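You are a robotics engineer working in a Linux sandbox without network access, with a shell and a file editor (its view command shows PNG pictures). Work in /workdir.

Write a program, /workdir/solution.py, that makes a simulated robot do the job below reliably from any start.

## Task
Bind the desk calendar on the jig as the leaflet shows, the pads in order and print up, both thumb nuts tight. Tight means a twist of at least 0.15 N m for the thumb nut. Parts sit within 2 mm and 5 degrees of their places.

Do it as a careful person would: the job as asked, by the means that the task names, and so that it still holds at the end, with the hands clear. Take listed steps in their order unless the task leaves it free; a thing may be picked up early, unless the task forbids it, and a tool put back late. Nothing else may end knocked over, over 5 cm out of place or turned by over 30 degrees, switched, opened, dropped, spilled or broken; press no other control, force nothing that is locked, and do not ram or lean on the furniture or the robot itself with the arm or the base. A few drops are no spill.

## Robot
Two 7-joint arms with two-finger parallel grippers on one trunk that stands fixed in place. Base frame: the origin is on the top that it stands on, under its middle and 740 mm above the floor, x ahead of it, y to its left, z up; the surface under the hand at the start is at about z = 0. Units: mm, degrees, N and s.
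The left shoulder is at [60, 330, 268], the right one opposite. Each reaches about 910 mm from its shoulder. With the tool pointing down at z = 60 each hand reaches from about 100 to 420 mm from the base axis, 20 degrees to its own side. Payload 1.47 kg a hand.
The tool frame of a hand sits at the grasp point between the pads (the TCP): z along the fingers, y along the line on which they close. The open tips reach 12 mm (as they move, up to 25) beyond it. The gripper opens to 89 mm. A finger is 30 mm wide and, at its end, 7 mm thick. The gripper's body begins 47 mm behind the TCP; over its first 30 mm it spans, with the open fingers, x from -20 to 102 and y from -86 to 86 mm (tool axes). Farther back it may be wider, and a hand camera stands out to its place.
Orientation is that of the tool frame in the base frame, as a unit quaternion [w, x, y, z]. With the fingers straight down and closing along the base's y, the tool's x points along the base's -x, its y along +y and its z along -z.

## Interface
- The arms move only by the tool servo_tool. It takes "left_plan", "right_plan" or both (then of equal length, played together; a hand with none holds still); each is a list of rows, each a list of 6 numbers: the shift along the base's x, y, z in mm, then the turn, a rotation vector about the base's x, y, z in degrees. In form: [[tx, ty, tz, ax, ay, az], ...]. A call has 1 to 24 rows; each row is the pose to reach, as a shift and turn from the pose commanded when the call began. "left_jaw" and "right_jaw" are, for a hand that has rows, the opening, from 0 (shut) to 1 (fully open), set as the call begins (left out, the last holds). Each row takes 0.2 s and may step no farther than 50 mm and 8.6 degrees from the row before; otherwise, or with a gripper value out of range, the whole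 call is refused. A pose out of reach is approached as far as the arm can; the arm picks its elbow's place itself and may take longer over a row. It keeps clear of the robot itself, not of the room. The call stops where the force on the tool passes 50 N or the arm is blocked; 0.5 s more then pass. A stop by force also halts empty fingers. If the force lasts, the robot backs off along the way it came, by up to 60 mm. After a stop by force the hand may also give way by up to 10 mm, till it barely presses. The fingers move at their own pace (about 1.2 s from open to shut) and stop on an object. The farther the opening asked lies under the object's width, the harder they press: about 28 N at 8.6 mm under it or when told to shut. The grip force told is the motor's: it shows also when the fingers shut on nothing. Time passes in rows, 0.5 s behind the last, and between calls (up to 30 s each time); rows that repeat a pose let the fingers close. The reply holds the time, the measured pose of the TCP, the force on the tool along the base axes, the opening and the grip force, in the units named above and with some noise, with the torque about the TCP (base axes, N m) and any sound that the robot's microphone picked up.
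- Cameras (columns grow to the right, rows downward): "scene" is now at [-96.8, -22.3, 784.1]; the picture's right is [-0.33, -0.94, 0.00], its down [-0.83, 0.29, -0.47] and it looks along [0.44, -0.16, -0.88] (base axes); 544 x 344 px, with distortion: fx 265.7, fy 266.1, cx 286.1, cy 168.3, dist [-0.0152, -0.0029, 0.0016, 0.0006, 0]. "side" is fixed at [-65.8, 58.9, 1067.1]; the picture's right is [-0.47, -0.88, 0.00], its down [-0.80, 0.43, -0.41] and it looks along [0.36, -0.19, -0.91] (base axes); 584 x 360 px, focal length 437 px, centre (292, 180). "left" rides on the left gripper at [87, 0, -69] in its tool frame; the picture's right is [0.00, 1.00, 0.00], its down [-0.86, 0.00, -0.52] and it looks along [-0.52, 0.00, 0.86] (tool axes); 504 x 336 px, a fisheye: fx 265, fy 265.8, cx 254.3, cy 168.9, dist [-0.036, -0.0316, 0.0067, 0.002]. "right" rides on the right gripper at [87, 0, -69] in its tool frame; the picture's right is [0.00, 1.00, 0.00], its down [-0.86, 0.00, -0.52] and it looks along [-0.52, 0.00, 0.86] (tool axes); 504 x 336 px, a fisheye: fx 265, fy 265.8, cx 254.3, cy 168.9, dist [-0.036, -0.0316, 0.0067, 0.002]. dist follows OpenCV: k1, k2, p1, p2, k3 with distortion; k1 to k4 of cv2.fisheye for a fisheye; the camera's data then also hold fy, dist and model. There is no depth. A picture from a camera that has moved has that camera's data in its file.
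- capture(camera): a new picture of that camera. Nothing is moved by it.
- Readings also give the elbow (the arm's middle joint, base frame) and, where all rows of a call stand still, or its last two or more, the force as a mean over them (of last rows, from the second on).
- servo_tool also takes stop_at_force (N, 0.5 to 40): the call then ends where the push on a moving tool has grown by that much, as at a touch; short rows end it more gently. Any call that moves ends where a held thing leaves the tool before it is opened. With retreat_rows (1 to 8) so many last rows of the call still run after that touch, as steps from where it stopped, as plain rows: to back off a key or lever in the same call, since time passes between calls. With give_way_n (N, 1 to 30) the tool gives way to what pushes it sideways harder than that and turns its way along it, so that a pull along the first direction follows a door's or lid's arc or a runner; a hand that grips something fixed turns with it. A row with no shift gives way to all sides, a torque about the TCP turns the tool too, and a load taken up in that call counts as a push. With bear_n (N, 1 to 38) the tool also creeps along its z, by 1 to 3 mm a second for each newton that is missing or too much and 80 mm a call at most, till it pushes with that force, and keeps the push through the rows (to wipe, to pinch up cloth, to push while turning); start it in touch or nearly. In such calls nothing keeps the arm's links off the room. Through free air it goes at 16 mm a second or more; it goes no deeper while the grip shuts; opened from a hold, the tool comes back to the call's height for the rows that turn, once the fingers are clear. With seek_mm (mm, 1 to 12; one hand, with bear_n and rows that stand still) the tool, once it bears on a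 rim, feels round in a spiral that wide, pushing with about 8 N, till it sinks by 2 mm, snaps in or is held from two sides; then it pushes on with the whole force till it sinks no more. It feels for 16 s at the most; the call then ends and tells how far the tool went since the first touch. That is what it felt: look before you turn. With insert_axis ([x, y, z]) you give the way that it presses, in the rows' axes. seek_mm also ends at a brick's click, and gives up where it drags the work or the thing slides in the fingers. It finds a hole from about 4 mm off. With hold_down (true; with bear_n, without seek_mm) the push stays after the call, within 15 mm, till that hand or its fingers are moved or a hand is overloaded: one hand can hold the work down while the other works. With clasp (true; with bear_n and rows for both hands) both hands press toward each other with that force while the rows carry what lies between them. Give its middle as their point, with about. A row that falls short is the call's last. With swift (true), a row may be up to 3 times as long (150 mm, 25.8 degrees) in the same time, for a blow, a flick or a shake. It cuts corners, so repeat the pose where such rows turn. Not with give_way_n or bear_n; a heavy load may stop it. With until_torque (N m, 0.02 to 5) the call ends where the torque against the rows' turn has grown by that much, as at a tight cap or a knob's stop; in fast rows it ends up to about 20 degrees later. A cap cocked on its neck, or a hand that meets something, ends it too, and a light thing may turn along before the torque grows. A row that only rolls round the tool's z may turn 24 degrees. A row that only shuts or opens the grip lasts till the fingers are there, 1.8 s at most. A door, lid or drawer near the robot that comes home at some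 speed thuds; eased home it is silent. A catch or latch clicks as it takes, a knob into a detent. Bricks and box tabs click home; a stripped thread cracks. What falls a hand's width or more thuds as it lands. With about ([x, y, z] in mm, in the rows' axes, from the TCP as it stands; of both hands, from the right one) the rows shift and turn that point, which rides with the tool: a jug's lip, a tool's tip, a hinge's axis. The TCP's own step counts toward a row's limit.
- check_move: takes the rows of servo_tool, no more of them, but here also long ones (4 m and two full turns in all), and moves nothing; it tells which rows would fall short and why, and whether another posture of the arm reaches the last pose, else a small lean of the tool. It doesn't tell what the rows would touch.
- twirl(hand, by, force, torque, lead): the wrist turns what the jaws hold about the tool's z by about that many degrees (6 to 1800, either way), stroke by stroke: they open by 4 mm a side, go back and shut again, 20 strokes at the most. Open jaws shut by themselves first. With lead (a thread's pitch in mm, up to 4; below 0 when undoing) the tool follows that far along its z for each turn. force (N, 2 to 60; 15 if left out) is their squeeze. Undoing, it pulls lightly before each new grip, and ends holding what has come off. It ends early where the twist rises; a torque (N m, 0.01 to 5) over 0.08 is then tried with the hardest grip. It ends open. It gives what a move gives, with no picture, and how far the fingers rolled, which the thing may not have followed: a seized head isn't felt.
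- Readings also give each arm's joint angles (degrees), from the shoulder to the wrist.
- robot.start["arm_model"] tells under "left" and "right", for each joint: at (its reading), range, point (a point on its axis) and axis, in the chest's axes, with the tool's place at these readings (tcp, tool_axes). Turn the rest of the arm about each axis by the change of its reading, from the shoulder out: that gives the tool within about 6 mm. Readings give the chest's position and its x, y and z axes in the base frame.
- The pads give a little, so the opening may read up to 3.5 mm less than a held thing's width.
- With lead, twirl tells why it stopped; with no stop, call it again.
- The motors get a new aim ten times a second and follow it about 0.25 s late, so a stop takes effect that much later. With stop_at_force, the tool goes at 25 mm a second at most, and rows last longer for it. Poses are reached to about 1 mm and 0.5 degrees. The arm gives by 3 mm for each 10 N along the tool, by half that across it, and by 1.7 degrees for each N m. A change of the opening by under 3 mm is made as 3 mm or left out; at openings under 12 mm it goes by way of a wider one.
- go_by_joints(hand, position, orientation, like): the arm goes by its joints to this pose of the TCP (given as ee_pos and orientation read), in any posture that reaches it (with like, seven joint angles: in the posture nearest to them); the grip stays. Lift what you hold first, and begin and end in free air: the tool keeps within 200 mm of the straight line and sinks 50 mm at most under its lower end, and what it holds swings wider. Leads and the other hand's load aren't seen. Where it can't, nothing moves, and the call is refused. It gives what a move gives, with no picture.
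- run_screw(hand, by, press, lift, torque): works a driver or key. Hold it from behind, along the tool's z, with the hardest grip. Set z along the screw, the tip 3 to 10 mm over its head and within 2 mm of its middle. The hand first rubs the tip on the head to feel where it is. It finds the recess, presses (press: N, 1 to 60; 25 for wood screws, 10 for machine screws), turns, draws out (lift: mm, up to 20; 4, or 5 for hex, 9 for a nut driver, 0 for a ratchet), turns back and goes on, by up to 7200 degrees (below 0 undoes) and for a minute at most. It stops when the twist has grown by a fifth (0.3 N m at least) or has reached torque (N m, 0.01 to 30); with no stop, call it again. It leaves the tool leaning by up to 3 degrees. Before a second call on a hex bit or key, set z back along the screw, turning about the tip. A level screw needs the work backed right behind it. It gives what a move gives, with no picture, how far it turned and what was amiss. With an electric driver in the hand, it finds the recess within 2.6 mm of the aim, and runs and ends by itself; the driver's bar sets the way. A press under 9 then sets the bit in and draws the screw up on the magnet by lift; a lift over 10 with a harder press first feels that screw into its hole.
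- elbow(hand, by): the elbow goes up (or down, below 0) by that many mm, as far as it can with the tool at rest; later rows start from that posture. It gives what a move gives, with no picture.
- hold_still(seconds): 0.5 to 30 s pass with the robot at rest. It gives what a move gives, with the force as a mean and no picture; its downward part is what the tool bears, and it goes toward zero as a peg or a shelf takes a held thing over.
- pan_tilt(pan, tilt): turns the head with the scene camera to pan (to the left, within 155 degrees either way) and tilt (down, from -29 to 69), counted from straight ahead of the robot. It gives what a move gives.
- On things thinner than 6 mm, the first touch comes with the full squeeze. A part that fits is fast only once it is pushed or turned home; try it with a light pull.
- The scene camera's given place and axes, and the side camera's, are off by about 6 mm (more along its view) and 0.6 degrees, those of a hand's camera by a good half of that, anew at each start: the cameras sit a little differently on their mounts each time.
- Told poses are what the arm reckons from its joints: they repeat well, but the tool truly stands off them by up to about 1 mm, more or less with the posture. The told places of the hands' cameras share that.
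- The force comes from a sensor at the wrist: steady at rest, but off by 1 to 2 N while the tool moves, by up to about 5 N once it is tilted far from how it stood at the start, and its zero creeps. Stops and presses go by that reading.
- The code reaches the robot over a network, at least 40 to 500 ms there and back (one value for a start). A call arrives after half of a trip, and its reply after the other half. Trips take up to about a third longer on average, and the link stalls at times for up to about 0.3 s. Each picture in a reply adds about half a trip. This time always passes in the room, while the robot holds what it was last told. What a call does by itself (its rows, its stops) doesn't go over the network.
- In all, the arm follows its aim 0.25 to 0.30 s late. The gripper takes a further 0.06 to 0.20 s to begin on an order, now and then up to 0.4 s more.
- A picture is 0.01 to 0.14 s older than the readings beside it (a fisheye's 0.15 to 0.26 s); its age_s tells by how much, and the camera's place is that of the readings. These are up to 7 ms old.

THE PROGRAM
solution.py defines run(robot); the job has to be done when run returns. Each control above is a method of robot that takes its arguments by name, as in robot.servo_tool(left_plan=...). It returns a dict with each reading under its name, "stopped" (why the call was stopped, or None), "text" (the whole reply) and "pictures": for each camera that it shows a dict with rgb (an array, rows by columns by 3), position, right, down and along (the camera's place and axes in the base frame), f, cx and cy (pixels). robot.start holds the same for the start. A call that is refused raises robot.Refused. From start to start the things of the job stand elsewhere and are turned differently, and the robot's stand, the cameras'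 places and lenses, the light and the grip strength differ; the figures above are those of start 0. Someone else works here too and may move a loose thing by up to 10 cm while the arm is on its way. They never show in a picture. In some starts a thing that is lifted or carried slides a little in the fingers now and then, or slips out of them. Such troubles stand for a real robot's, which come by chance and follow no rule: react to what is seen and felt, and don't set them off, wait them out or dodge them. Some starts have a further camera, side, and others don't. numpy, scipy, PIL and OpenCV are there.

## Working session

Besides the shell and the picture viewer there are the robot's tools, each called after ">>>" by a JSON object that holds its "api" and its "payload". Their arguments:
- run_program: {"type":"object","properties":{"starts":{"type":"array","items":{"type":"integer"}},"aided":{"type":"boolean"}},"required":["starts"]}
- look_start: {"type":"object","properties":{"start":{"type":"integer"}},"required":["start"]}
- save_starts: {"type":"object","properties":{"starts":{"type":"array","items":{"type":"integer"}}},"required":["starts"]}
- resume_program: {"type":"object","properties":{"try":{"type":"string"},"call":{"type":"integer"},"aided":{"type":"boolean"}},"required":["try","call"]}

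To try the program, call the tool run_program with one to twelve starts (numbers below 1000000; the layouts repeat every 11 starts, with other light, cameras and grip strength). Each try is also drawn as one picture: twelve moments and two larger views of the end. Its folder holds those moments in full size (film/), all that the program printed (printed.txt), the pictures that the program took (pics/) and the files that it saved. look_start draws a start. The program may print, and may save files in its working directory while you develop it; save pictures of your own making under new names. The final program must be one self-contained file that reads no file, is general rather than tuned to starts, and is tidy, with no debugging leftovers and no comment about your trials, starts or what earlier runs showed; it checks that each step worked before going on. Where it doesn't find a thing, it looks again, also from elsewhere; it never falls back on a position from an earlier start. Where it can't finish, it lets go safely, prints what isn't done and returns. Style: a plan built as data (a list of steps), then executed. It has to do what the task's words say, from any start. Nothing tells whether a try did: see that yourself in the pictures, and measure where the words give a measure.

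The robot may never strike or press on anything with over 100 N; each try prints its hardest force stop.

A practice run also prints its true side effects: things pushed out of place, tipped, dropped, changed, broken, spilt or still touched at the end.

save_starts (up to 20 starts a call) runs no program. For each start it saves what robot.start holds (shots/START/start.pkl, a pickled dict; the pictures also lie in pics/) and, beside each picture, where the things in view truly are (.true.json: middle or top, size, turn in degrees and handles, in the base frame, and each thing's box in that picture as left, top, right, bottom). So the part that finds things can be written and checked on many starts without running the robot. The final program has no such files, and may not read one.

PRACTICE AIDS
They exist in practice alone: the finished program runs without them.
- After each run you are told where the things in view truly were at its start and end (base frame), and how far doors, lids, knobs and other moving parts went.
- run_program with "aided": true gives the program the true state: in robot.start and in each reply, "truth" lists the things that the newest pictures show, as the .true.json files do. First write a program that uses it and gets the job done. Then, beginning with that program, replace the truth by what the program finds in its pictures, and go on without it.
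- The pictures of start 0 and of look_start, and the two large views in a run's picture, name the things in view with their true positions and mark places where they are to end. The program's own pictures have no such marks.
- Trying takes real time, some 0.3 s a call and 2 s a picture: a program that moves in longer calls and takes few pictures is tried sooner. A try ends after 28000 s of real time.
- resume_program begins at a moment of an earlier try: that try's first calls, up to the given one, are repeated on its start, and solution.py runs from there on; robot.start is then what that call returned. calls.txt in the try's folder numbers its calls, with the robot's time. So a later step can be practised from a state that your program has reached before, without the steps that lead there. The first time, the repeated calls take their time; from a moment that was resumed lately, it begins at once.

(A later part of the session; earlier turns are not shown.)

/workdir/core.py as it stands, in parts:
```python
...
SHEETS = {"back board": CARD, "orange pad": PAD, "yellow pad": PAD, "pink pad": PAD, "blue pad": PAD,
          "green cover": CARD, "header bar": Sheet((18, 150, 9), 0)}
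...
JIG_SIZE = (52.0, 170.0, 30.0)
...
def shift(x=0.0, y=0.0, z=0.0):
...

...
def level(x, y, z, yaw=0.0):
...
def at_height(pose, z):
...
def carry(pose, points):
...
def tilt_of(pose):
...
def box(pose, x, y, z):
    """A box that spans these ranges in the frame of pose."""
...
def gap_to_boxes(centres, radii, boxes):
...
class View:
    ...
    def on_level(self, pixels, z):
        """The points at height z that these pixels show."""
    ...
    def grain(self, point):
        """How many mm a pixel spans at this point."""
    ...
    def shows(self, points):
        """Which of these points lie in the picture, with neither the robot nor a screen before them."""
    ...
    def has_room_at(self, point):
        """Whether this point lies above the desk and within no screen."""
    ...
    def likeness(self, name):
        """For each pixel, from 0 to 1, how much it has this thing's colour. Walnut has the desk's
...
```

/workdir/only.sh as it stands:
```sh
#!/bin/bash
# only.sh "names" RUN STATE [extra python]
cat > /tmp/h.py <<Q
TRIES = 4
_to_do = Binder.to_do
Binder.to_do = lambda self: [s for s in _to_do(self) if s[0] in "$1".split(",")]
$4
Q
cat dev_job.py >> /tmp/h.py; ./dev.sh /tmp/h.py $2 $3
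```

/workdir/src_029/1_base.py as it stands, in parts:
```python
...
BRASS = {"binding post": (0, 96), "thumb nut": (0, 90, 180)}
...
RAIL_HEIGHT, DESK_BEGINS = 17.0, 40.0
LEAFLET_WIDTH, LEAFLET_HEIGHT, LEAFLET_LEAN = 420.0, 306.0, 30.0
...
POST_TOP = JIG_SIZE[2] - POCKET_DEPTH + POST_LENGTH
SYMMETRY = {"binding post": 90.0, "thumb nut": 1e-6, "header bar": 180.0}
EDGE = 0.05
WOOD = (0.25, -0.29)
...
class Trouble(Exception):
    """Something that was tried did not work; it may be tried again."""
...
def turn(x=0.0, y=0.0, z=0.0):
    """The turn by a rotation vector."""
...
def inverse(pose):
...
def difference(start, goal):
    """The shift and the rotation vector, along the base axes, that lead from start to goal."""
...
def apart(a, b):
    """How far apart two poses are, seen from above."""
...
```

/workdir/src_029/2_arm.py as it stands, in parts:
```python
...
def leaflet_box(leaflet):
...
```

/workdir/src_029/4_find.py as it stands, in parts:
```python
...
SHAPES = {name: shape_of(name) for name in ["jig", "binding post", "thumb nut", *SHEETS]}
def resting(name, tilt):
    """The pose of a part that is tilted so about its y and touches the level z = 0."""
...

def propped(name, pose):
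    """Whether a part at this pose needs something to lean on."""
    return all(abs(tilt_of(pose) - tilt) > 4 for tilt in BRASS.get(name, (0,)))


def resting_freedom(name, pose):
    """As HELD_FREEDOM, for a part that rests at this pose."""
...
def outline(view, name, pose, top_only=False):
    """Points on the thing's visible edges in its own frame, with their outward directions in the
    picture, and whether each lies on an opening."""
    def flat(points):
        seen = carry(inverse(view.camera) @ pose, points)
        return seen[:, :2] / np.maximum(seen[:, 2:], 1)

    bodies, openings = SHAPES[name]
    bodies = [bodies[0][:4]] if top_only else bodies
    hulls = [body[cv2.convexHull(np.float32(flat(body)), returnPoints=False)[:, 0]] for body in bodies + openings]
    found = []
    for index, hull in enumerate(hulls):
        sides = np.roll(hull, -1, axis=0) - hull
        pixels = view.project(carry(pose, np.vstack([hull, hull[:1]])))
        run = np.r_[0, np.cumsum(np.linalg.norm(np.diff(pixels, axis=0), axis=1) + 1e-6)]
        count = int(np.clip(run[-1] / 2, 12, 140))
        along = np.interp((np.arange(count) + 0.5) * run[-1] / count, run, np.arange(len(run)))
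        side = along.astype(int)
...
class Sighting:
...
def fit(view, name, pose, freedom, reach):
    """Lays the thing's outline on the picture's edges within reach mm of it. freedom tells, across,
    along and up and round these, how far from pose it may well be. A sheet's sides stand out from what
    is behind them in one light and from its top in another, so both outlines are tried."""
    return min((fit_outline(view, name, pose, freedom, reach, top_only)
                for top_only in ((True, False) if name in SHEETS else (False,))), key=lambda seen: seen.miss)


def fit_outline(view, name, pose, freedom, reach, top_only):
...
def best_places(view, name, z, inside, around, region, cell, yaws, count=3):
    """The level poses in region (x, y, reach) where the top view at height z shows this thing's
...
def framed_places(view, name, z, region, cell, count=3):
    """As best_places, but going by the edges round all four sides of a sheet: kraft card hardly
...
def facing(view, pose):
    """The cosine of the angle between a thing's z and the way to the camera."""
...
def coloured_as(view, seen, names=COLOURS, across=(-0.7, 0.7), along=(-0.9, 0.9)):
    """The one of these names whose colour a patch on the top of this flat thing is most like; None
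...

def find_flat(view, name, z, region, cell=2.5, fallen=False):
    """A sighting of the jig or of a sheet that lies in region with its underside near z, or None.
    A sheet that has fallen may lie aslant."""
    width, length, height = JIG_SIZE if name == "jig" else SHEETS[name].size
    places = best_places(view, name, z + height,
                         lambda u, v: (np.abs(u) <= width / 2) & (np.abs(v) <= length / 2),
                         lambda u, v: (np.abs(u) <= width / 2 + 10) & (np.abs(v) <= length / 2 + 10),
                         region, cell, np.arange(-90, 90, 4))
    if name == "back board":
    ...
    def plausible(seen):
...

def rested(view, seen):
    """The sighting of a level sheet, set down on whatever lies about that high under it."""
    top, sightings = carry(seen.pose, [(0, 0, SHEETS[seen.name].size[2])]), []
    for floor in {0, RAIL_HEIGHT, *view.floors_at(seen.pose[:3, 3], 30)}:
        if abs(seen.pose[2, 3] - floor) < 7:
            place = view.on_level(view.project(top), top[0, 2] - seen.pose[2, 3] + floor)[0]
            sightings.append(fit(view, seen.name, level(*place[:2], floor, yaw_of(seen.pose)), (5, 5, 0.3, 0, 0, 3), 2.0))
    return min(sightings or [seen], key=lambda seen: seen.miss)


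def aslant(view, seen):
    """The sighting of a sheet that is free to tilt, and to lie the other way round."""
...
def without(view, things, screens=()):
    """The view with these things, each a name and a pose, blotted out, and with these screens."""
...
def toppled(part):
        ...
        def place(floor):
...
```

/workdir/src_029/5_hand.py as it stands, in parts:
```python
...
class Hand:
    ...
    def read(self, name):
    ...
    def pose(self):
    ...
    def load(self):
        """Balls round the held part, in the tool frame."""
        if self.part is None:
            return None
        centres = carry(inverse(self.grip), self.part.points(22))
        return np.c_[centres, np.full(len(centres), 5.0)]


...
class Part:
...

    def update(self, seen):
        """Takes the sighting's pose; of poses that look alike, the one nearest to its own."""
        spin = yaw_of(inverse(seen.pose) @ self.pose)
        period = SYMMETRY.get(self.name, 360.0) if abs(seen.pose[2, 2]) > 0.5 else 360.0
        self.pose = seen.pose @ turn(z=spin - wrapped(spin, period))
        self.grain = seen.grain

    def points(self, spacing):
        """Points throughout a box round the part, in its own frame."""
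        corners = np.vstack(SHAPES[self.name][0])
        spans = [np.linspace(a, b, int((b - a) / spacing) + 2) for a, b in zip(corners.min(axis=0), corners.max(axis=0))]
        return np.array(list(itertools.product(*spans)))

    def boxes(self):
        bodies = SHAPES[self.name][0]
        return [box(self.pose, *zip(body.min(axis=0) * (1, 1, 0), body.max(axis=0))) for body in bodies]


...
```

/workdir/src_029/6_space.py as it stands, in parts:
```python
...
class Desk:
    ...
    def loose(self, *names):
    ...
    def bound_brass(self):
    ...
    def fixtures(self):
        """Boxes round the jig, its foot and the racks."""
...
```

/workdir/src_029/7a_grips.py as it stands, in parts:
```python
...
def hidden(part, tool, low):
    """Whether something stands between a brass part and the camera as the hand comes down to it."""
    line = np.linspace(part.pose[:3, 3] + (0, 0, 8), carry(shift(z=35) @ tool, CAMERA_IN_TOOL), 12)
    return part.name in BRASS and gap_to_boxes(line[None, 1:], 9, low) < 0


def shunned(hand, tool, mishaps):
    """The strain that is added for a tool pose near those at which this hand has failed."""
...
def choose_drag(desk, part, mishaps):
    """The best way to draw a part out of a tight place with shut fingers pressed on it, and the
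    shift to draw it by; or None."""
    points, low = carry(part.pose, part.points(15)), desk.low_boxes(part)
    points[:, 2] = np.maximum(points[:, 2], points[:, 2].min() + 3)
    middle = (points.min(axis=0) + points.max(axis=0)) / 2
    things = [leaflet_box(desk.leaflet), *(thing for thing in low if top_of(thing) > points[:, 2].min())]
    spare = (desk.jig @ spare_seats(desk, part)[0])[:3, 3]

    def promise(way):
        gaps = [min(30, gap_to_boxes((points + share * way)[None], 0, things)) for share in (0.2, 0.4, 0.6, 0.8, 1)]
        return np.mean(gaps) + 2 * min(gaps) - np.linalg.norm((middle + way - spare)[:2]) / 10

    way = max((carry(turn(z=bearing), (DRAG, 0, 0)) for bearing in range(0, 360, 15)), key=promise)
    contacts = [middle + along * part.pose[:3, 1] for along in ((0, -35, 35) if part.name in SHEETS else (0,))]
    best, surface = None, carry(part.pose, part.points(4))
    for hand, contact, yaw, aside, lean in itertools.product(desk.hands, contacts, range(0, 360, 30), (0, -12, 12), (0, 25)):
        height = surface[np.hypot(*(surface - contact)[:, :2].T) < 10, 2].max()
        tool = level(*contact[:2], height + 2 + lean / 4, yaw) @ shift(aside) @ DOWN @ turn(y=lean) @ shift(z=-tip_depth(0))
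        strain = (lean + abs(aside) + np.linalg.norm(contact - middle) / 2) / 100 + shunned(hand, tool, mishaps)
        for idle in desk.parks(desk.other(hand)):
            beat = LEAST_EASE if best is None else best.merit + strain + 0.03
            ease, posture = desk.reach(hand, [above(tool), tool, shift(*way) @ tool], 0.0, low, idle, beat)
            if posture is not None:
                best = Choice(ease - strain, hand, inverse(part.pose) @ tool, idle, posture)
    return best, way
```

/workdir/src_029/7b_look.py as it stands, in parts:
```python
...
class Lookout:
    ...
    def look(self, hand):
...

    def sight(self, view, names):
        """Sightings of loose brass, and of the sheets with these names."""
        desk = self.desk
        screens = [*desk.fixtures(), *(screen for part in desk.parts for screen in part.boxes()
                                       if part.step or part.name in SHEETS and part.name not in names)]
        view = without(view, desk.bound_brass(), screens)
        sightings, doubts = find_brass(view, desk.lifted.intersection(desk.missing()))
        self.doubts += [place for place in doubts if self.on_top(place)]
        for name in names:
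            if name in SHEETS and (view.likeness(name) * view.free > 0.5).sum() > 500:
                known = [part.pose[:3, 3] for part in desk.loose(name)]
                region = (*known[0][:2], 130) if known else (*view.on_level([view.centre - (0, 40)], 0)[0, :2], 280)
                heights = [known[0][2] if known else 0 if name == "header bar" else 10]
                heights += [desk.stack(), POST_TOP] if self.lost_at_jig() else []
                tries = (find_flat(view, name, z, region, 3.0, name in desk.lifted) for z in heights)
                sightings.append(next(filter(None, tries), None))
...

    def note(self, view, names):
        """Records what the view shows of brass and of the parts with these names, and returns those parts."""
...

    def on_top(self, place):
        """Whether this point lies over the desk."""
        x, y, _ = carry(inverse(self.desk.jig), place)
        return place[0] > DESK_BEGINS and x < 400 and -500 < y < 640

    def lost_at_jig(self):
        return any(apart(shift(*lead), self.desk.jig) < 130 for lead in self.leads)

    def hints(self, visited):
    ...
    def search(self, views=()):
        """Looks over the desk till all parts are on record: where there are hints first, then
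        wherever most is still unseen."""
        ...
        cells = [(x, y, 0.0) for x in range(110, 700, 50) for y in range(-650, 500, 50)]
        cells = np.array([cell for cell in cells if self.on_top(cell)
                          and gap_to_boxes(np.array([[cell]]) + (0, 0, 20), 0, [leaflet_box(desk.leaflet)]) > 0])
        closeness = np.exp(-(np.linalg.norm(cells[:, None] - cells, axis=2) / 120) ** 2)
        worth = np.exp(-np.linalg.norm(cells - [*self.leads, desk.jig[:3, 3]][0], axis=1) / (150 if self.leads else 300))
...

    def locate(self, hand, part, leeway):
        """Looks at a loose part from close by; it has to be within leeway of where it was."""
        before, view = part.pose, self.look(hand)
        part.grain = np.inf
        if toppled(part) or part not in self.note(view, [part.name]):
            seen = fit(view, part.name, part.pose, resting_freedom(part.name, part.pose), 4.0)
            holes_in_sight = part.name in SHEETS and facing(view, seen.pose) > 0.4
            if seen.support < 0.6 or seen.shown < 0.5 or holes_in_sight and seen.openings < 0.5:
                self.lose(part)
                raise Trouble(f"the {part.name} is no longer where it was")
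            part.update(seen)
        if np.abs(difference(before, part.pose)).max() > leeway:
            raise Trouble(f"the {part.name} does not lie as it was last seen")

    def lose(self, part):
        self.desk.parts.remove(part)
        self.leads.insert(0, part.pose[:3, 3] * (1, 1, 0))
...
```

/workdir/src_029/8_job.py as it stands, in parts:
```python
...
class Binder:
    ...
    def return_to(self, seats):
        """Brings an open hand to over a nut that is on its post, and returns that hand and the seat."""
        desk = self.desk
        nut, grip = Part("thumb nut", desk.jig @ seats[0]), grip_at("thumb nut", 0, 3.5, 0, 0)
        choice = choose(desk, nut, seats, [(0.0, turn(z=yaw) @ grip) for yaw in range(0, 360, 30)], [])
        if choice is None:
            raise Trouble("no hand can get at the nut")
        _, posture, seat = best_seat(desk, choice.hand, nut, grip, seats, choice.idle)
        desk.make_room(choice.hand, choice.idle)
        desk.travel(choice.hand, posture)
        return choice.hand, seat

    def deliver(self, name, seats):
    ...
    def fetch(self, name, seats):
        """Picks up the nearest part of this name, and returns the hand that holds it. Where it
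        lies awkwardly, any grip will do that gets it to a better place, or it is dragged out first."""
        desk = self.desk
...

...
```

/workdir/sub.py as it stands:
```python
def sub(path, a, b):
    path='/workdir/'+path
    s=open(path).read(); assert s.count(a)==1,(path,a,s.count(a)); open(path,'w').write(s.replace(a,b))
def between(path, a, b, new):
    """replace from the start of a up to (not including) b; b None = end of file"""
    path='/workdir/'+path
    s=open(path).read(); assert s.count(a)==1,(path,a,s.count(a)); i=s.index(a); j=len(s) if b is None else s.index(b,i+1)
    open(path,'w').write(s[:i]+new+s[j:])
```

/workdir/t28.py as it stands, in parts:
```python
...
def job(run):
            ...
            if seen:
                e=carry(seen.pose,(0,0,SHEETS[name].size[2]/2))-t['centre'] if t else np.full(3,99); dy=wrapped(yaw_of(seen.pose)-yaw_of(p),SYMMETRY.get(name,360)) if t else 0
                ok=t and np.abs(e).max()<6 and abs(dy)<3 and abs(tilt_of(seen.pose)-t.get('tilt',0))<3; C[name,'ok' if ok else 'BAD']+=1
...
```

```bash
cd /workdir && cat > /tmp/e.py <<'E'
import sys; sys.path.insert(0,'/workdir')
from sub import *
between('src/4_find.py','def find_flat(','def rested(','''def plausible(view, seen):
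    """Whether a sighting of the jig or of a sheet is plain to see, has its colour and lies in free room."""
    over = carry(seen.pose, (0, 0, SHAPES[seen.name][0][0][0, 2] + 3))
    return (seen.shown > 0.5 and (seen.grain < 1.45 or seen.name == "jig")
            and facing(view, seen.pose) > (-0.1 if on_edge(seen) else 0.4)
            and coloured_as(view, seen) == seen.name and view.has_room_at(over))


def best_of(view, sightings):
    """The plausible sighting of the jig or of a sheet that the edges bear out best, if well enough."""
    def borne_out(seen):
        if seen.name == "jig":
            return seen.support > 0.6
        return seen.support + seen.openings - seen.miss > (1.0 if seen.name == "header bar" else 1.15)

    good = [seen for seen in sightings if borne_out(seen) and plausible(view, seen)]
    return max(good, key=lambda seen: seen.support + seen.openings, default=None)


def find_flat(view, name, z, region, cell=2.5, fallen=False):
    """A sighting of the jig or of a sheet that lies in region with its underside near z, or None.
    A sheet that has fallen may lie aslant, and the bar may stand on its edge."""
    width, length, height = JIG_SIZE if name == "jig" else SHEETS[name].size
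    places = best_places(view, name, z + height,
                         lambda u, v: (np.abs(u) <= width / 2) & (np.abs(v) <= length / 2),
                         lambda u, v: (np.abs(u) <= width / 2 + 10) & (np.abs(v) <= length / 2 + 10),
                         region, cell, np.arange(-90, 90, 4))
    if name == "back board":
        places = framed_places(view, name, z + height, region, cell) + places[:2]
    places = [place @ level(0, 0, -height, way) for score, place in places if score > 0.15 for way in (0, 180)]
    sightings = [fit(view, name, place, (10, 10, 5, 0, 0, 10), 2 * cell) for place in places]
    found = best_of(view, sightings)
    if found and name != "jig":
        found = best_of(view, [rested(view, found)])
    if fallen and (found is None or found.miss > 0.35):
        others = [aslant(view, seen) for seen in [seen for seen in sightings if plausible(view, seen)][:1]]
        others += [edgewise(view, place) for place in places if name == "header bar"]
        other = best_of(view, [seen for seen in others if seen.shown > 0.7 and upheld(view, seen)])
        found = other if other and (found is None or other.miss < found.miss - 0.1) else found
    return found if found is None or not fallen or upheld(view, found) else None


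def upheld(view, seen):
    """Whether a sheet touches the desk or one of the view's screens."""
    points = carry(seen.pose, points_in(seen.name, 5))
    return points[:, 2].min() < 7 or gap_to_boxes(points[None], 0, view.screens) < 7


def on_edge(seen):
    return seen.name == "header bar" and abs(seen.pose[2, 0]) > 0.98


def edgewise(view, place):
    """The sighting of the bar as it stands on its edge on the desk, near this level pose."""
    name = "header bar"
    poses = (at_height(place, 0) @ shift(-SHEETS[name].size[2] / 2, along) @ resting(name, 90) for along in (-15, 0, 15))
    return min((fit(view, name, pose, (8, 10, 0.5, 0, 2, 5), 8.0) for pose in poses), key=lambda seen: seen.miss)


''')
sub('src/4_find.py','''    return min((fit_outline(view, name, pose, freedom, reach, top_only)
                for top_only in ((True, False) if name in SHEETS else (False,))), key=lambda seen: seen.miss)
''','''    outlines = (True, False) if name in SHEETS and abs(facing(view, pose)) > 0.3 else (False,)
    return min((fit_outline(view, name, pose, freedom, reach, top_only) for top_only in outlines),
               key=lambda seen: seen.miss)
''')
sub('src/4_find.py','''def propped(name, pose):''','''def points_in(name, spacing):
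    """Points throughout a box round the part, in its own frame."""
    corners = np.vstack(SHAPES[name][0])
    spans = zip(corners.min(axis=0), corners.max(axis=0))
    return np.array(list(itertools.product(*(np.linspace(a, b, int((b - a) / spacing) + 2) for a, b in spans))))


def propped(name, pose):''')
between('src/5_hand.py','    def points(self, spacing):','    def boxes(self):','')
sub('src/5_hand.py','self.part.points(22)','points_in(self.part.name, 22)')
sub('src/7a_grips.py','part.points(15)','points_in(part.name, 15)')
sub('src/7a_grips.py','part.points(4)','points_in(part.name, 4)')
E
python3 /tmp/e.py && grep -n "\.points(" src/*.py; cat src/[1-9]*.py > core.py; head -20 t1.py
cat > t39.py <<'E'
from vw import *
import time
V=load('029'); name='header bar'
for v in V:
    tr=[level(273,-123,0,1+w)@shift(-4.5)@resting(name,90) for w in (0,180)]
    tr=max(tr,key=lambda p:facing(v,p))
    v.screens=[box(v.jig,(-26,26),(-85,85),(0,30))]+[b for n,p,s in v.parts if s or n in SHEETS and n!=name for b in Part(n,p).boxes()]
    sh=v.shows(carry(tr,np.vstack(SHAPES[name][0]))).mean()
    if (v.likeness(name)*v.free>.5).sum()<=500: continue
    t0=time.time(); s=find_flat(v,name,0,(*v.on_level([v.centre-(0,40)],0)[0,:2],280),3.0,True)
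    print(v.n,'facing %.2f g%.2f sh %.2f'%(facing(v,tr),v.grain(tr[:3,3]),sh),s and (carry(s.pose,(0,0,4.5)).round(1).tolist(),round(tilt_of(s.pose)),'sup %.2f open %.2f miss %.2f'%(s.support,s.openings,s.miss)),'%.1fs'%(time.time()-t0))
E
python3 t39.py
```

```text
from core import *
import pickle,json,core
np.set_printoptions(precision=2,suppress=True,linewidth=200)
def start_view(i,cam):
    S=pickle.load(open(f'shots/{i}/start.pkl','rb'))
    if cam not in S['pictures']: return None,S
    C=[MAST_BALLS[:9,:3]];R=[MAST_BALLS[:9,3]]
    for h in('left','right'):
        c,r=Arm(h,S).balls(S[h+'_joint angles'],89); C.append(c[0]);R.append(r)
    return View(S['pictures'][cam],(np.vstack(C),np.concatenate(R))),S
def truth(i):
    T={}
    import glob
    for f in glob.glob(f'shots/{i if i<31 else i%11}/pics/*.true.json'):
        for t in json.load(open(f))['things']: t['name']=t['name'].replace('walnut ',''); T[(t['name'],tuple(t['centre']))]=t
    return list(T.values())
def jigof(i): return level(*( (236,-123.5) if i%11==3 else (336,-173.5) if i%11>5 else (286,-173.5)),0)
if __name__=='__main__':
    st={}
    w0=core.wood_among
0 facing 0.02 g1.07 sh 1.00 ([273.7, -122.8, 8.9], 91, 'sup 0.98 open 0.83 miss 0.33') 4.9s
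1 facing 0.26 g0.86 sh 1.00 ([273.4, -122.2, 9.0], 90, 'sup 0.79 open 0.92 miss 0.45') 5.9s
2 facing 0.02 g1.24 sh 0.75 None 4.6s
3 facing 0.13 g1.23 sh 1.00 None 4.4s
4 facing 0.03 g1.71 sh 0.50 None 2.9s
5 facing 0.29 g1.74 sh 0.50 None 5.5s
6 facing 0.43 g1.01 sh 0.00 None 5.8s
7 facing 0.17 g2.19 sh 0.88 None 2.6s
8 facing 0.02 g2.00 sh 1.00 None 2.9s
9 facing 0.04 g1.97 sh 1.00 None 3.3s
10 facing 0.35 g1.57 sh 0.00 ([551.6, 156.9, 9.5], 84, 'sup 0.84 open 0.92 miss 0.43') 4.7s
11 facing 0.50 g1.71 sh 0.00 ([261.4, -309.3, 4.5], 0, 'sup 0.92 open 0.58 miss 0.38') 6.2s
12 facing 0.48 g1.41 sh 1.00 ([273.0, -122.8, 8.9], 91, 'sup 0.97 open 0.50 miss 0.34') 5.7s
13 facing 0.26 g0.90 sh 0.25 ([305.1, -430.2, 4.5], 0, 'sup 0.97 open 0.42 miss 0.27') 1.4s
15 facing 0.32 g1.58 sh 0.00 None 5.0s
16 facing 0.30 g1.88 sh 0.00 None 5.4s
17 facing 0.34 g1.93 sh 0.00 None 4.4s
18 facing 0.44 g1.47 sh 0.12 None 2.7s
19 facing 0.02 g2.17 sh 0.00 None 2.9s
21 facing 0.53 g1.28 sh 0.00 None 2.6s
22 facing 0.08 g0.99 sh 1.00 ([273.2, -122.4, 8.8], 91, 'sup 1.00 open 1.00 miss 0.26') 4.7s
23 facing 0.73 g1.27 sh 1.00 ([276.8, -122.7, 4.5], 0, 'sup 0.93 open 1.00 miss 0.21') 1.4s
24 facing 0.32 g0.85 sh 0.12 None 5.3s
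25 facing 0.41 g1.15 sh 0.00 None 2.5s
26 facing 0.13 g0.79 sh 1.00 None 5.1s
27 facing 0.23 g1.11 sh 1.00 None 3.0s
28 facing 0.61 g1.19 sh 1.00 ([273.3, -122.2, 8.9], 91, 'sup 1.00 open 0.79 miss 0.21') 5.9s
29 facing 0.38 g1.52 sh 1.00 None 5.7s
30 facing 0.28 g1.73 sh 1.00 None 2.8s
31 facing 0.26 g1.09 sh 0.00 None 5.1s
32 facing 0.06 g1.30 sh 0.50 None 5.2s
33 facing 0.44 g1.28 sh 0.12 None 2.6s
34 facing 0.25 g2.21 sh 1.00 None 2.8s
35 facing 0.01 g2.34 sh 1.00 None 2.8s
36 facing 0.54 g1.26 sh 1.00 ([272.8, -122.5, 8.9], 91, 'sup 0.98 open 0.58 miss 0.32') 6.0s
37 facing 0.03 g1.18 sh 1.00 ([273.2, -122.3, 8.9], 90, 'sup 0.99 open 1.00 miss 0.17') 4.7s
39 facing 0.26 g0.90 sh 0.12 None 3.7s
40 facing 0.34 g1.63 sh 0.50 None 3.4s
41 facing 0.09 g1.83 sh 0.25 None 5.8s
42 facing 0.17 g1.68 sh 0.62 None 2.3s
43 facing 0.02 g2.17 sh 0.00 None 2.8s
44 facing 0.40 g1.57 sh 0.25 None 2.6s
45 facing 0.25 g1.92 sh 1.00 None 4.7s
46 facing 0.45 g1.68 sh 0.00 None 2.7s
47 facing 0.26 g2.03 sh 0.00 None 4.7s
48 facing 0.69 g1.36 sh 0.88 ([277.2, -121.2, 4.5], 0, 'sup 0.87 open 0.75 miss 0.34') 1.3s
49 facing 0.44 g0.89 sh 1.00 ([273.4, -122.5, 8.7], 90, 'sup 0.97 open 0.92 miss 0.24') 6.9s
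50 facing 0.18 g1.07 sh 1.00 ([272.6, -122.7, 8.9], 90, 'sup 0.77 open 0.96 miss 0.53') 4.7s
51 facing 0.43 g0.87 sh 0.00 None 2.7s
52 facing 0.04 g1.02 sh 0.75 ([273.5, -123.2, 9.0], 90, 'sup 0.94 open 1.00 miss 0.26') 4.5s
53 facing 0.46 g0.97 sh 0.62 None 5.8s
54 facing 0.03 g1.17 sh 0.75 ([273.4, -123.0, 9.0], 89, 'sup 0.97 open 1.00 miss 0.29') 4.7s
55 facing 0.24 g1.42 sh 0.50 None 2.6s
56 facing 0.23 g1.69 sh 1.00 None 2.4s
57 facing 0.05 g1.37 sh 1.00 ([273.4, -122.1, 9.0], 90, 'sup 1.00 open 1.00 miss 0.24') 4.0s
58 facing 0.35 g1.96 sh 0.00 None 2.4s
59 facing 0.44 g1.48 sh 0.12 None 2.5s
60 facing 0.18 g2.01 sh 1.00 None 2.7s
61 facing 0.58 g1.07 sh 0.00 None 5.3s
62 facing 0.18 g1.24 sh 0.62 None 4.3s
63 facing 0.44 g0.92 sh 1.00 ([272.3, -121.8, 8.0], 90, 'sup 0.96 open 0.92 miss 0.21') 6.5s
```

```bash
cd /workdir && python3 - <<'E'
import re
s=open('t39.py').read()
s=s.replace("V=load('029'); name='header bar'","V=load('029'); name='header bar'; S=pickle.load(open(glob.glob('runs/029*/states.pkl')[0],'rb'))[0][1]; racks=[b for r in S['racks'].values() for b in r]; print({k:inverse(r[2][0])[:2,3].round() for k,r in S['racks'].items()}); V=[V[i] for i in (10,11,13,23,26,27,48)]")
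s=s.replace("v.screens=[box","v.screens=racks+[box")
open('t39b.py','w').write(s)
E
python3 t39b.py; python3 vw.py 029 1 - 10 11 13
```

```text
{'back board': array([ 274., -366.]), 'blue pad': array([ 182., -356.]), 'yellow pad': array([ 366., -377.]), 'orange pad': array([215., 265.]), 'pink pad': array([391., 326.]), 'green cover': array([303., 296.])}
10 facing 0.35 g1.57 sh 0.00 ([551.6, 156.9, 9.5], 84, 'sup 0.84 open 0.92 miss 0.43') 7.5s
11 facing 0.50 g1.71 sh 0.00 None 4.2s
13 facing 0.26 g0.90 sh 0.25 None 4.4s
23 facing 0.73 g1.27 sh 1.00 ([276.8, -122.7, 4.5], 0, 'sup 0.93 open 1.00 miss 0.21') 1.6s
26 facing 0.13 g0.79 sh 1.00 None 5.7s
27 facing 0.23 g1.11 sh 1.00 None 2.9s
48 facing 0.69 g1.36 sh 0.88 ([277.2, -121.2, 4.5], 0, 'sup 0.87 open 0.75 miss 0.34') 1.4s
```

View /tmp/m.png

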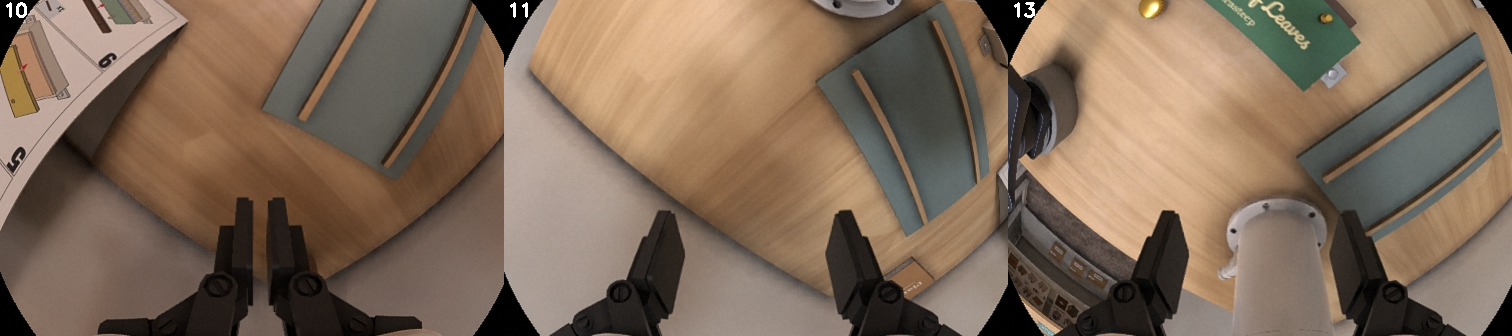

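```bash
cd /workdir && cat > /tmp/e.py <<'E'
import sys; sys.path.insert(0,'/workdir')
from sub import *
between('src/7b_look.py','    def on_top(self, place):','    def lost_at_jig','''    def on_top(self, place):
        """Whether this point lies over the desk, and not behind the leaflet."""
        x, y, _ = carry(inverse(self.desk.jig), place)
        behind, aside, _ = carry(inverse(self.desk.leaflet), place)
        return (place[0] > DESK_BEGINS and x < 400 and -500 < y < 640
                and (behind < 15 or abs(aside) > LEAFLET_WIDTH / 2))

''')
sub('src/7b_look.py','''        cells = np.array([cell for cell in cells if self.on_top(cell)
                          and gap_to_boxes(np.array([[cell]]) + (0, 0, 20), 0, [leaflet_box(desk.leaflet)]) > 0])
''','''        cells = np.array([cell for cell in cells if self.on_top(cell)])
''')
sub('src/8_job.py','''        desk = self.desk
        for _ in range(4):
            self.eyes.search()
            for part in sorted(desk.loose(name), key=lambda part: (toppled(part), apart(part.pose, desk.jig @ seats[0]))):
''','''        desk = self.desk

        def rank(part):
            in_the_way = apart(part.pose, desk.jig) < 100 and (part.pose[2, 3] > 20 or propped(name, part.pose))
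            return not in_the_way, toppled(part), apart(part.pose, desk.jig @ seats[0])

        for _ in range(4):
            self.eyes.search()
            for part in sorted(desk.loose(name), key=rank):
''')
sub('src/8_job.py','''"""Picks up the nearest part of this name, and returns the hand that holds it. Where it
        lies awkwardly, any grip will do that gets it to a better place, or it is dragged out first."""''','''"""Picks up a part of this name, first one that lies on the jig or leans on it, and returns
        the hand that holds it. Where it lies awkwardly, any grip will do that gets it to a better
        place, or it is dragged out first."""''')
E
python3 /tmp/e.py && ./only.sh "header bar" 027_start124 19
```

```text
runs/027_start124 ('bind', 'header bar', None) call 400
```

>>> {"api": "resume_program", "payload": {"try": "027_start124", "call": 400, "aided": true}}

```text
start 124: the program ran to its end; ended at 903 s after 44 calls; force stops 0; side effects: none; picture: runs/030_start124/film.png
truly, at the start (base frame, mm): back board middle [274.0, -367.0, 19.0], turned -96.0 degrees; orange pad middle [214.0, 265.0, 20.0], turned -71.0 degrees; yellow pad middle [366.0, -377.0, 20.0], turned -96.0 degrees; pink pad middle [390.0, 326.0, 20.0], turned -71.0 degrees; blue pad middle [181.0, -356.0, 20.0], turned -96.0 degrees; green cover middle [302.0, 296.0, 19.0], turned -71.0 degrees; walnut header bar middle [310.0, 41.0, 5.0], turned 17.0 degrees; binding post middle [314.0, -203.0, 25.0], turned -112.0 degrees; binding post middle [351.0, -219.0, 25.0], turned 144.0 degrees; thumb nut middle [167.0, -57.0, 7.0], turned 129.0 degrees; thumb nut middle [295.0, -121.0, 7.0], turned 90.0 degrees; leaflet middle [541.0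, -60.0, 133.0], turned -90.0 degrees; pad board middle [274.0, -367.0, 9.0], turned -96.0 degrees; pocket notebook middle [547.0, -530.0, 6.0], turned -86.0 degrees; pad board middle [302.0, 296.0, 9.0], turned -71.0 degrees
truly, at the end (base frame, mm): back board middle [232.0, -125.0, 31.0], turned -89.0 degrees; orange pad middle [232.0, -125.0, 36.0], turned -90.0 degrees; yellow pad middle [232.0, -125.0, 42.0], turned -90.0 degrees; pink pad middle [231.0, -126.0, 48.0], turned -90.0 degrees; blue pad middle [232.0, -125.0, 54.0], turned -90.0 degrees; green cover middle [232.0, -125.0, 58.0], turned -90.0 degrees; walnut header bar middle [273.0, -123.0, 9.0], turned 91.0 degrees; binding post middle [250.0, -80.0, 51.0], turned -180.0 degrees; binding post middle [250.0, -170.0, 51.0], turned 89.0 degrees; thumb nut middle [167.0, -57.0, 7.0], turned 129.0 degrees; thumb nut middle [296.0, -121.0, 7.0], turned 91.0 degrees; pad board middle [302.0, 296.0, 9.0], turned -71.0 degrees; pad board middle [274.0, -367.0, 9.0], turned -96.0 degrees; twine ball middle [577.0, 440.0, 37.0], turned -86.0 degrees; pocket notebook middle [547.0, -530.0, 6.0], turned -86.0 degrees
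Setback: the header bar is no longer where it was.
Setback: the header bar does not lie as it was last seen.
Setback: the header bar is no longer where it was.
Setback: the header bar is no longer where it was.
Giving up: a step failed 4 times.
Not yet bound: header bar.
calls 444 views 12 time 903.1 cpu 65
```

```bash
cd /workdir && cut -c1-230 runs/030_start124/log.txt | grep -v " go_by\| hold_" | head -90
```

```text
403 capture {'camera': 'left'} view 0
406 capture {'camera': 'left'} view 1
    seen header bar (268.3 -123.1 7.2 | 85.8 -88.5 95.9) grain 0.86 sup 0.83
===== 0 ('bind', 'header bar', None) call 406 cpu 22 wall 58
    choose header bar (268.3 -123.1 7.2 | 85.8 -88.5 95.9) None
    choose header bar (268.3 -123.1 7.2 | 85.8 -88.5 95.9) None
===== 1 ('drag',) call 406 cpu 23 wall 59
407 803s servo l (2, [0.0, 0.0, 9.7, 0.0, 0.0, 0.0])  -> (269.0 -92.5 149.5 | 0.0 -0.3 -135.1) F [-0.1, 0.0, -0.5] M [-0.01, -0.01, 0.0] o 6.5 
410 capture {'camera': 'left'} view 2
    fit locate header bar (271.0 -122.8 5.8 | 25.6 -85.2 154.8) d [ 2.7   0.38 -1.38 -0.46 -4.23 -1.3 ] shown 1.00 sup 0.46 open 0.46 miss 0.93
!!! TROUBLE the header bar is no longer where it was
===== 2 ('bind', 'header bar', None) call 410 cpu 28 wall 89
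413 capture {'camera': 'left'} view 3
    fit in_seat header bar (247.3 -122.7 59.7 | 0.8 -0.2 0.6) d [-2.66  2.33 -0.33  0.77 -0.15  0.7 ] shown 1.00 sup 0.55 open 0.75 miss 0.75
416 capture {'camera': 'left'} view 4
    fit in_seat header bar (251.2 -124.5 58.9 | 0.5 -1.7 -0.2) d [ 1.25  0.59 -1.14  0.46 -1.7  -0.09] shown 1.00 sup 0.42 open 0.67 miss 0.91
417 824s servo l (2, [0.0, 0.0, 9.8, 0.0, 0.0, 0.0])  -> (235.8 -124.8 149.7 | 0.0 -0.0 135.0) F [-0.1, 0.0, -0.7] M [-0.02, -0.02, 0.0] o 6.5 
420 capture {'camera': 'left'} view 5
    seen header bar (268.8 -122.5 9.0 | -1.6 89.7 -0.4) grain 1.10 sup 0.88
    choose header bar (268.8 -122.5 9.0 | -1.6 89.7 -0.4) None
    choose header bar (268.8 -122.5 9.0 | -1.6 89.7 -0.4) None
===== 3 ('drag',) call 420 cpu 37 wall 123
423 capture {'camera': 'left'} view 6
    seen header bar (268.5 -122.8 8.5 | -44.9 -89.5 -133.9) grain 0.88 sup 0.94
!!! TROUBLE the header bar does not lie as it was last seen
===== 4 ('bind', 'header bar', None) call 423 cpu 46 wall 152
    choose header bar (268.5 -122.8 8.5 | -44.9 -89.5 -133.9) None
    choose header bar (268.5 -122.8 8.5 | -44.9 -89.5 -133.9) None
===== 5 ('drag',) call 423 cpu 47 wall 152
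426 capture {'camera': 'left'} view 7
    fit locate header bar (269.6 -123.6 7.8 | -13.4 -86.4 -165.1) d [ 1.04 -0.73 -0.71  0.57 -3.16  0.27] shown 1.00 sup 0.47 open 0.54 miss 0.89
!!! TROUBLE the header bar is no longer where it was
===== 6 ('bind', 'header bar', None) call 426 cpu 52 wall 181
429 capture {'camera': 'left'} view 8
    fit in_seat header bar (247.0 -122.7 59.4 | 0.7 0.2 0.4) d [-2.96  2.33 -0.65  0.73  0.23  0.54] shown 1.00 sup 0.53 open 0.50 miss 0.80
432 capture {'camera': 'left'} view 9
    fit in_seat header bar (251.4 -124.5 59.6 | 0.3 -1.4 -0.1) d [ 1.43  0.57 -0.42  0.35 -1.4  -0.01] shown 1.00 sup 0.38 open 0.48 miss 0.97
433 871s servo l (2, [0.0, 0.0, 10.1, 0.0, 0.0, 0.0])  -> (235.4 -125.0 150.3 | -0.1 -0.0 135.0) F [-0.3, -0.2, -0.5] M [0.02, -0.06, -0.01] o 6.5 
436 capture {'camera': 'left'} view 10
    seen header bar (269.1 -122.3 9.0 | -1.6 89.7 -0.4) grain 1.10 sup 0.88
    choose header bar (269.1 -122.3 9.0 | -1.6 89.7 -0.4) None
    choose header bar (269.1 -122.3 9.0 | -1.6 89.7 -0.4) None
===== 7 ('drag',) call 436 cpu 60 wall 213
442 capture {'camera': 'right'} view 11
    fit locate header bar (269.4 -122.3 8.6 | -11.2 85.8 -10.5) d [ 0.32  0.01 -0.32 -0.74 -3.77 -0.57] shown 1.00 sup 0.44 open 0.25 miss 0.94
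!!! TROUBLE the header bar is no longer where it was
!!! TROUBLE a step failed 4 times
```

```bash
cd /workdir && python3 vw.py 030 1.5 90,0,420,230 2 7 11 6
```

```text
(no output)
```

View /tmp/m.png

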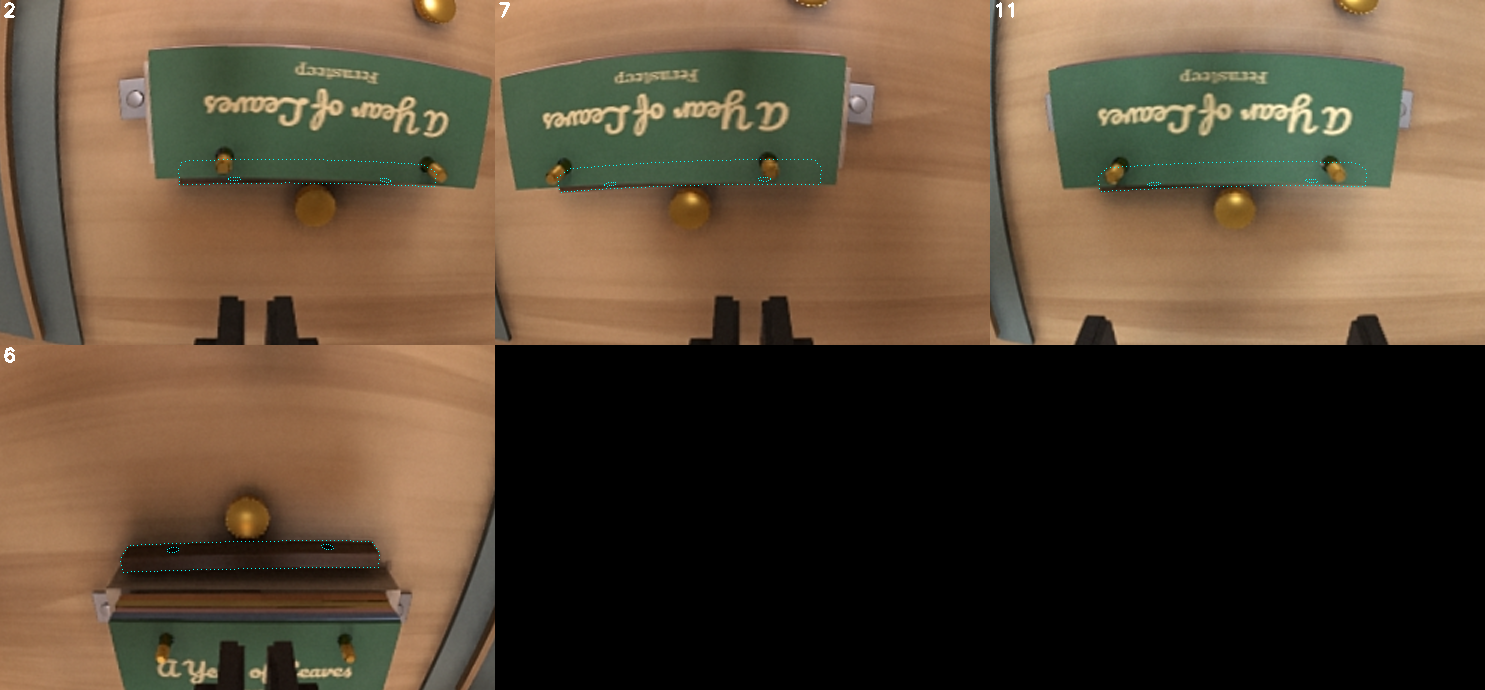

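```bash
cd /workdir && cat > /tmp/e.py <<'E'
import sys; sys.path.insert(0,'/workdir')
from sub import *
between('src/7b_look.py','    def sight(self, view, names):','        sightings, doubts = find_brass','''    def screened(self, view, names):
        """The view, with all as screens that may hide loose brass or the sheets with these names."""
        desk = self.desk
        parts = [part for part in desk.parts if part.step or part.name in SHEETS and part.name not in names]
        screens = [*desk.fixtures(), *(screen for part in parts for screen in part.boxes())]
        return without(view, desk.bound_brass(), screens)

    def sight(self, view, names):
        """Sightings of loose brass, and of the sheets with these names."""
        desk, view = self.desk, self.screened(view, names)
''')
between('src/7b_look.py','    def locate(self, hand, part, leeway):','        if np.abs(difference(before','''    def locate(self, hand, part, leeway):
        """Looks at a loose part from close by; it has to be within leeway of where it was. Where it
        is hidden from the camera, the record stands."""
        before, view = part.pose, self.look(hand)
        part.grain = np.inf
        if toppled(part) or part not in self.note(view, [part.name]):
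            view = self.screened(view, [part.name])
            seen = fit(view, part.name, part.pose, resting_freedom(part.name, part.pose), 4.0)
            if seen.shown < 0.4:
                return
            holes_in_sight = part.name in SHEETS and facing(view, seen.pose) > 0.4
            if seen.support < 0.6 or holes_in_sight and seen.openings < 0.5:
                self.lose(part)
                raise Trouble(f"the {part.name} is no longer where it was")
            part.update(seen)
''')
sub('src/7a_grips.py','''    """Whether something stands between a brass part and the camera as the hand comes down to it."""''','''    """Whether something stands between the part and the camera as the hand comes down to it."""''')
sub('src/7a_grips.py','''    return part.name in BRASS and gap_to_boxes(line[None, 1:], 9, low) < 0''','''    return gap_to_boxes(line[None, 1:], 9, low) < 0''')
sub('src/7a_grips.py','''        strain = (lean + abs(aside) + np.linalg.norm(contact - middle) / 2) / 100 + shunned(hand, tool, mishaps)
''','''        strain = (lean + abs(aside) + np.linalg.norm(contact - middle) / 2) / 100
        strain += 0.3 * hidden(part, tool, low) + shunned(hand, tool, mishaps)
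''')
between('src/5_hand.py','    def update(self, seen):','    def boxes(self):','''    def update(self, seen):
        """Takes the sighting's pose; of poses that look alike, the one nearest to its own."""
        poses = [seen.pose]
        if self.name == "header bar":
            poses += [seen.pose @ shift(z=SHEETS[self.name].size[2]) @ turn(y=180)]
            poses += [pose @ turn(z=180) for pose in poses]
        elif self.name in BRASS and abs(seen.pose[2, 2]) > 0.5:
            poses = [seen.pose @ turn(z=spin) for spin in range(0, 360, 90 if self.name == "binding post" else 1)]
        self.pose = max(poses, key=lambda pose: np.sum(pose[:3, :3] * self.pose[:3, :3]))
        self.grain = seen.grain

''')
sub('src/1_base.py','''SYMMETRY = {"binding post": 90.0, "thumb nut": 1e-6, "header bar": 180.0}
''','')
sub('src/4_find.py','''    bodies = [bodies[0][:4]] if top_only else bodies
''','''    if name in SHEETS and facing(view, pose) < 0:
        over = shift(z=SHEETS[name].size[2]) @ turn(x=180)
        bodies, openings = ([carry(over, points) for points in group] for group in (bodies, openings))
    bodies = [bodies[0][:4]] if top_only else bodies
''')
E
python3 /tmp/e.py && grep -n SYMMETRY src/*.py; sed -i 's/SYMMETRY.get(name,360)/(180 if name=="header bar" else 360)/' t28.py; ./only.sh "header bar" 027_start124 19
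```

```text
runs/027_start124 ('bind', 'header bar', None) call 400
```

```bash
cd /workdir && python3 - <<'E'
from sub import *
sub('src/5_hand.py','''        poses = [seen.pose]
        if self.name == "header bar":
            poses += [seen.pose @ shift(z=SHEETS[self.name].size[2]) @ turn(y=180)]
            poses +=''','''        poses = [seen.pose]
        if on_edge(seen):
            poses += [seen.pose @ shift(z=SHEETS[self.name].size[2]) @ turn(y=180)]
        if self.name == "header bar":
            poses +=''')
E
./only.sh "header bar" 027_start124 19
```

```text
runs/027_start124 ('bind', 'header bar', None) call 400
```

>>> {"api": "resume_program", "payload": {"try": "027_start124", "call": 400, "aided": true}}

```text
start 124: the program ran to its end; ended at 1123 s after 113 calls; force stops 0; side effects: none; picture: runs/031_start124/film.png
truly, at the start (base frame, mm): back board middle [274.0, -367.0, 19.0], turned -96.0 degrees; orange pad middle [214.0, 265.0, 20.0], turned -71.0 degrees; yellow pad middle [366.0, -377.0, 20.0], turned -96.0 degrees; pink pad middle [390.0, 326.0, 20.0], turned -71.0 degrees; blue pad middle [181.0, -356.0, 20.0], turned -96.0 degrees; green cover middle [302.0, 296.0, 19.0], turned -71.0 degrees; walnut header bar middle [310.0, 41.0, 5.0], turned 17.0 degrees; binding post middle [314.0, -203.0, 25.0], turned -112.0 degrees; binding post middle [351.0, -219.0, 25.0], turned 144.0 degrees; thumb nut middle [167.0, -57.0, 7.0], turned 129.0 degrees; thumb nut middle [295.0, -121.0, 7.0], turned 90.0 degrees; leaflet middle [541.0, -60.0, 133.0], turned -90.0 degrees; pad board middle [274.0, -367.0, 9.0], turned -96.0 degrees; pocket notebook middle [547.0, -530.0, 6.0], turned -86.0 degrees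; pad board middle [302.0, 296.0, 9.0], turned -71.0 degrees
truly, at the end (base frame, mm): back board middle [232.0, -125.0, 31.0], turned -89.0 degrees; orange pad middle [232.0, -125.0, 36.0], turned -90.0 degrees; yellow pad middle [232.0, -125.0, 42.0], turned -90.0 degrees; pink pad middle [231.0, -126.0, 48.0], turned -90.0 degrees; blue pad middle [232.0, -125.0, 54.0], turned -90.0 degrees; green cover middle [232.0, -125.0, 58.0], turned -90.0 degrees; walnut header bar middle [250.0, -125.0, 64.0], turned 90.0 degrees; binding post middle [250.0, -80.0, 51.0], turned -180.0 degrees; binding post middle [250.0, -170.0, 51.0], turned 90.0 degrees; thumb nut middle [167.0, -57.0, 7.0], turned 129.0 degrees; thumb nut middle [296.0, -121.0, 7.0], turned 91.0 degrees; pad board middle [302.0, 296.0, 9.0], turned -71.0 degrees; pad board middle [274.0, -367.0, 9.0], turned -96.0 degrees; twine ball middle [577.0, 440.0, 37.0], turned -86.0 degrees; pocket notebook middle [547.0, -530.0, 6.0], turned -86.0 degrees
Setback: no hand can take the header bar.
The calendar is bound.
calls 513 views 20 time 1123.3 cpu 152
```

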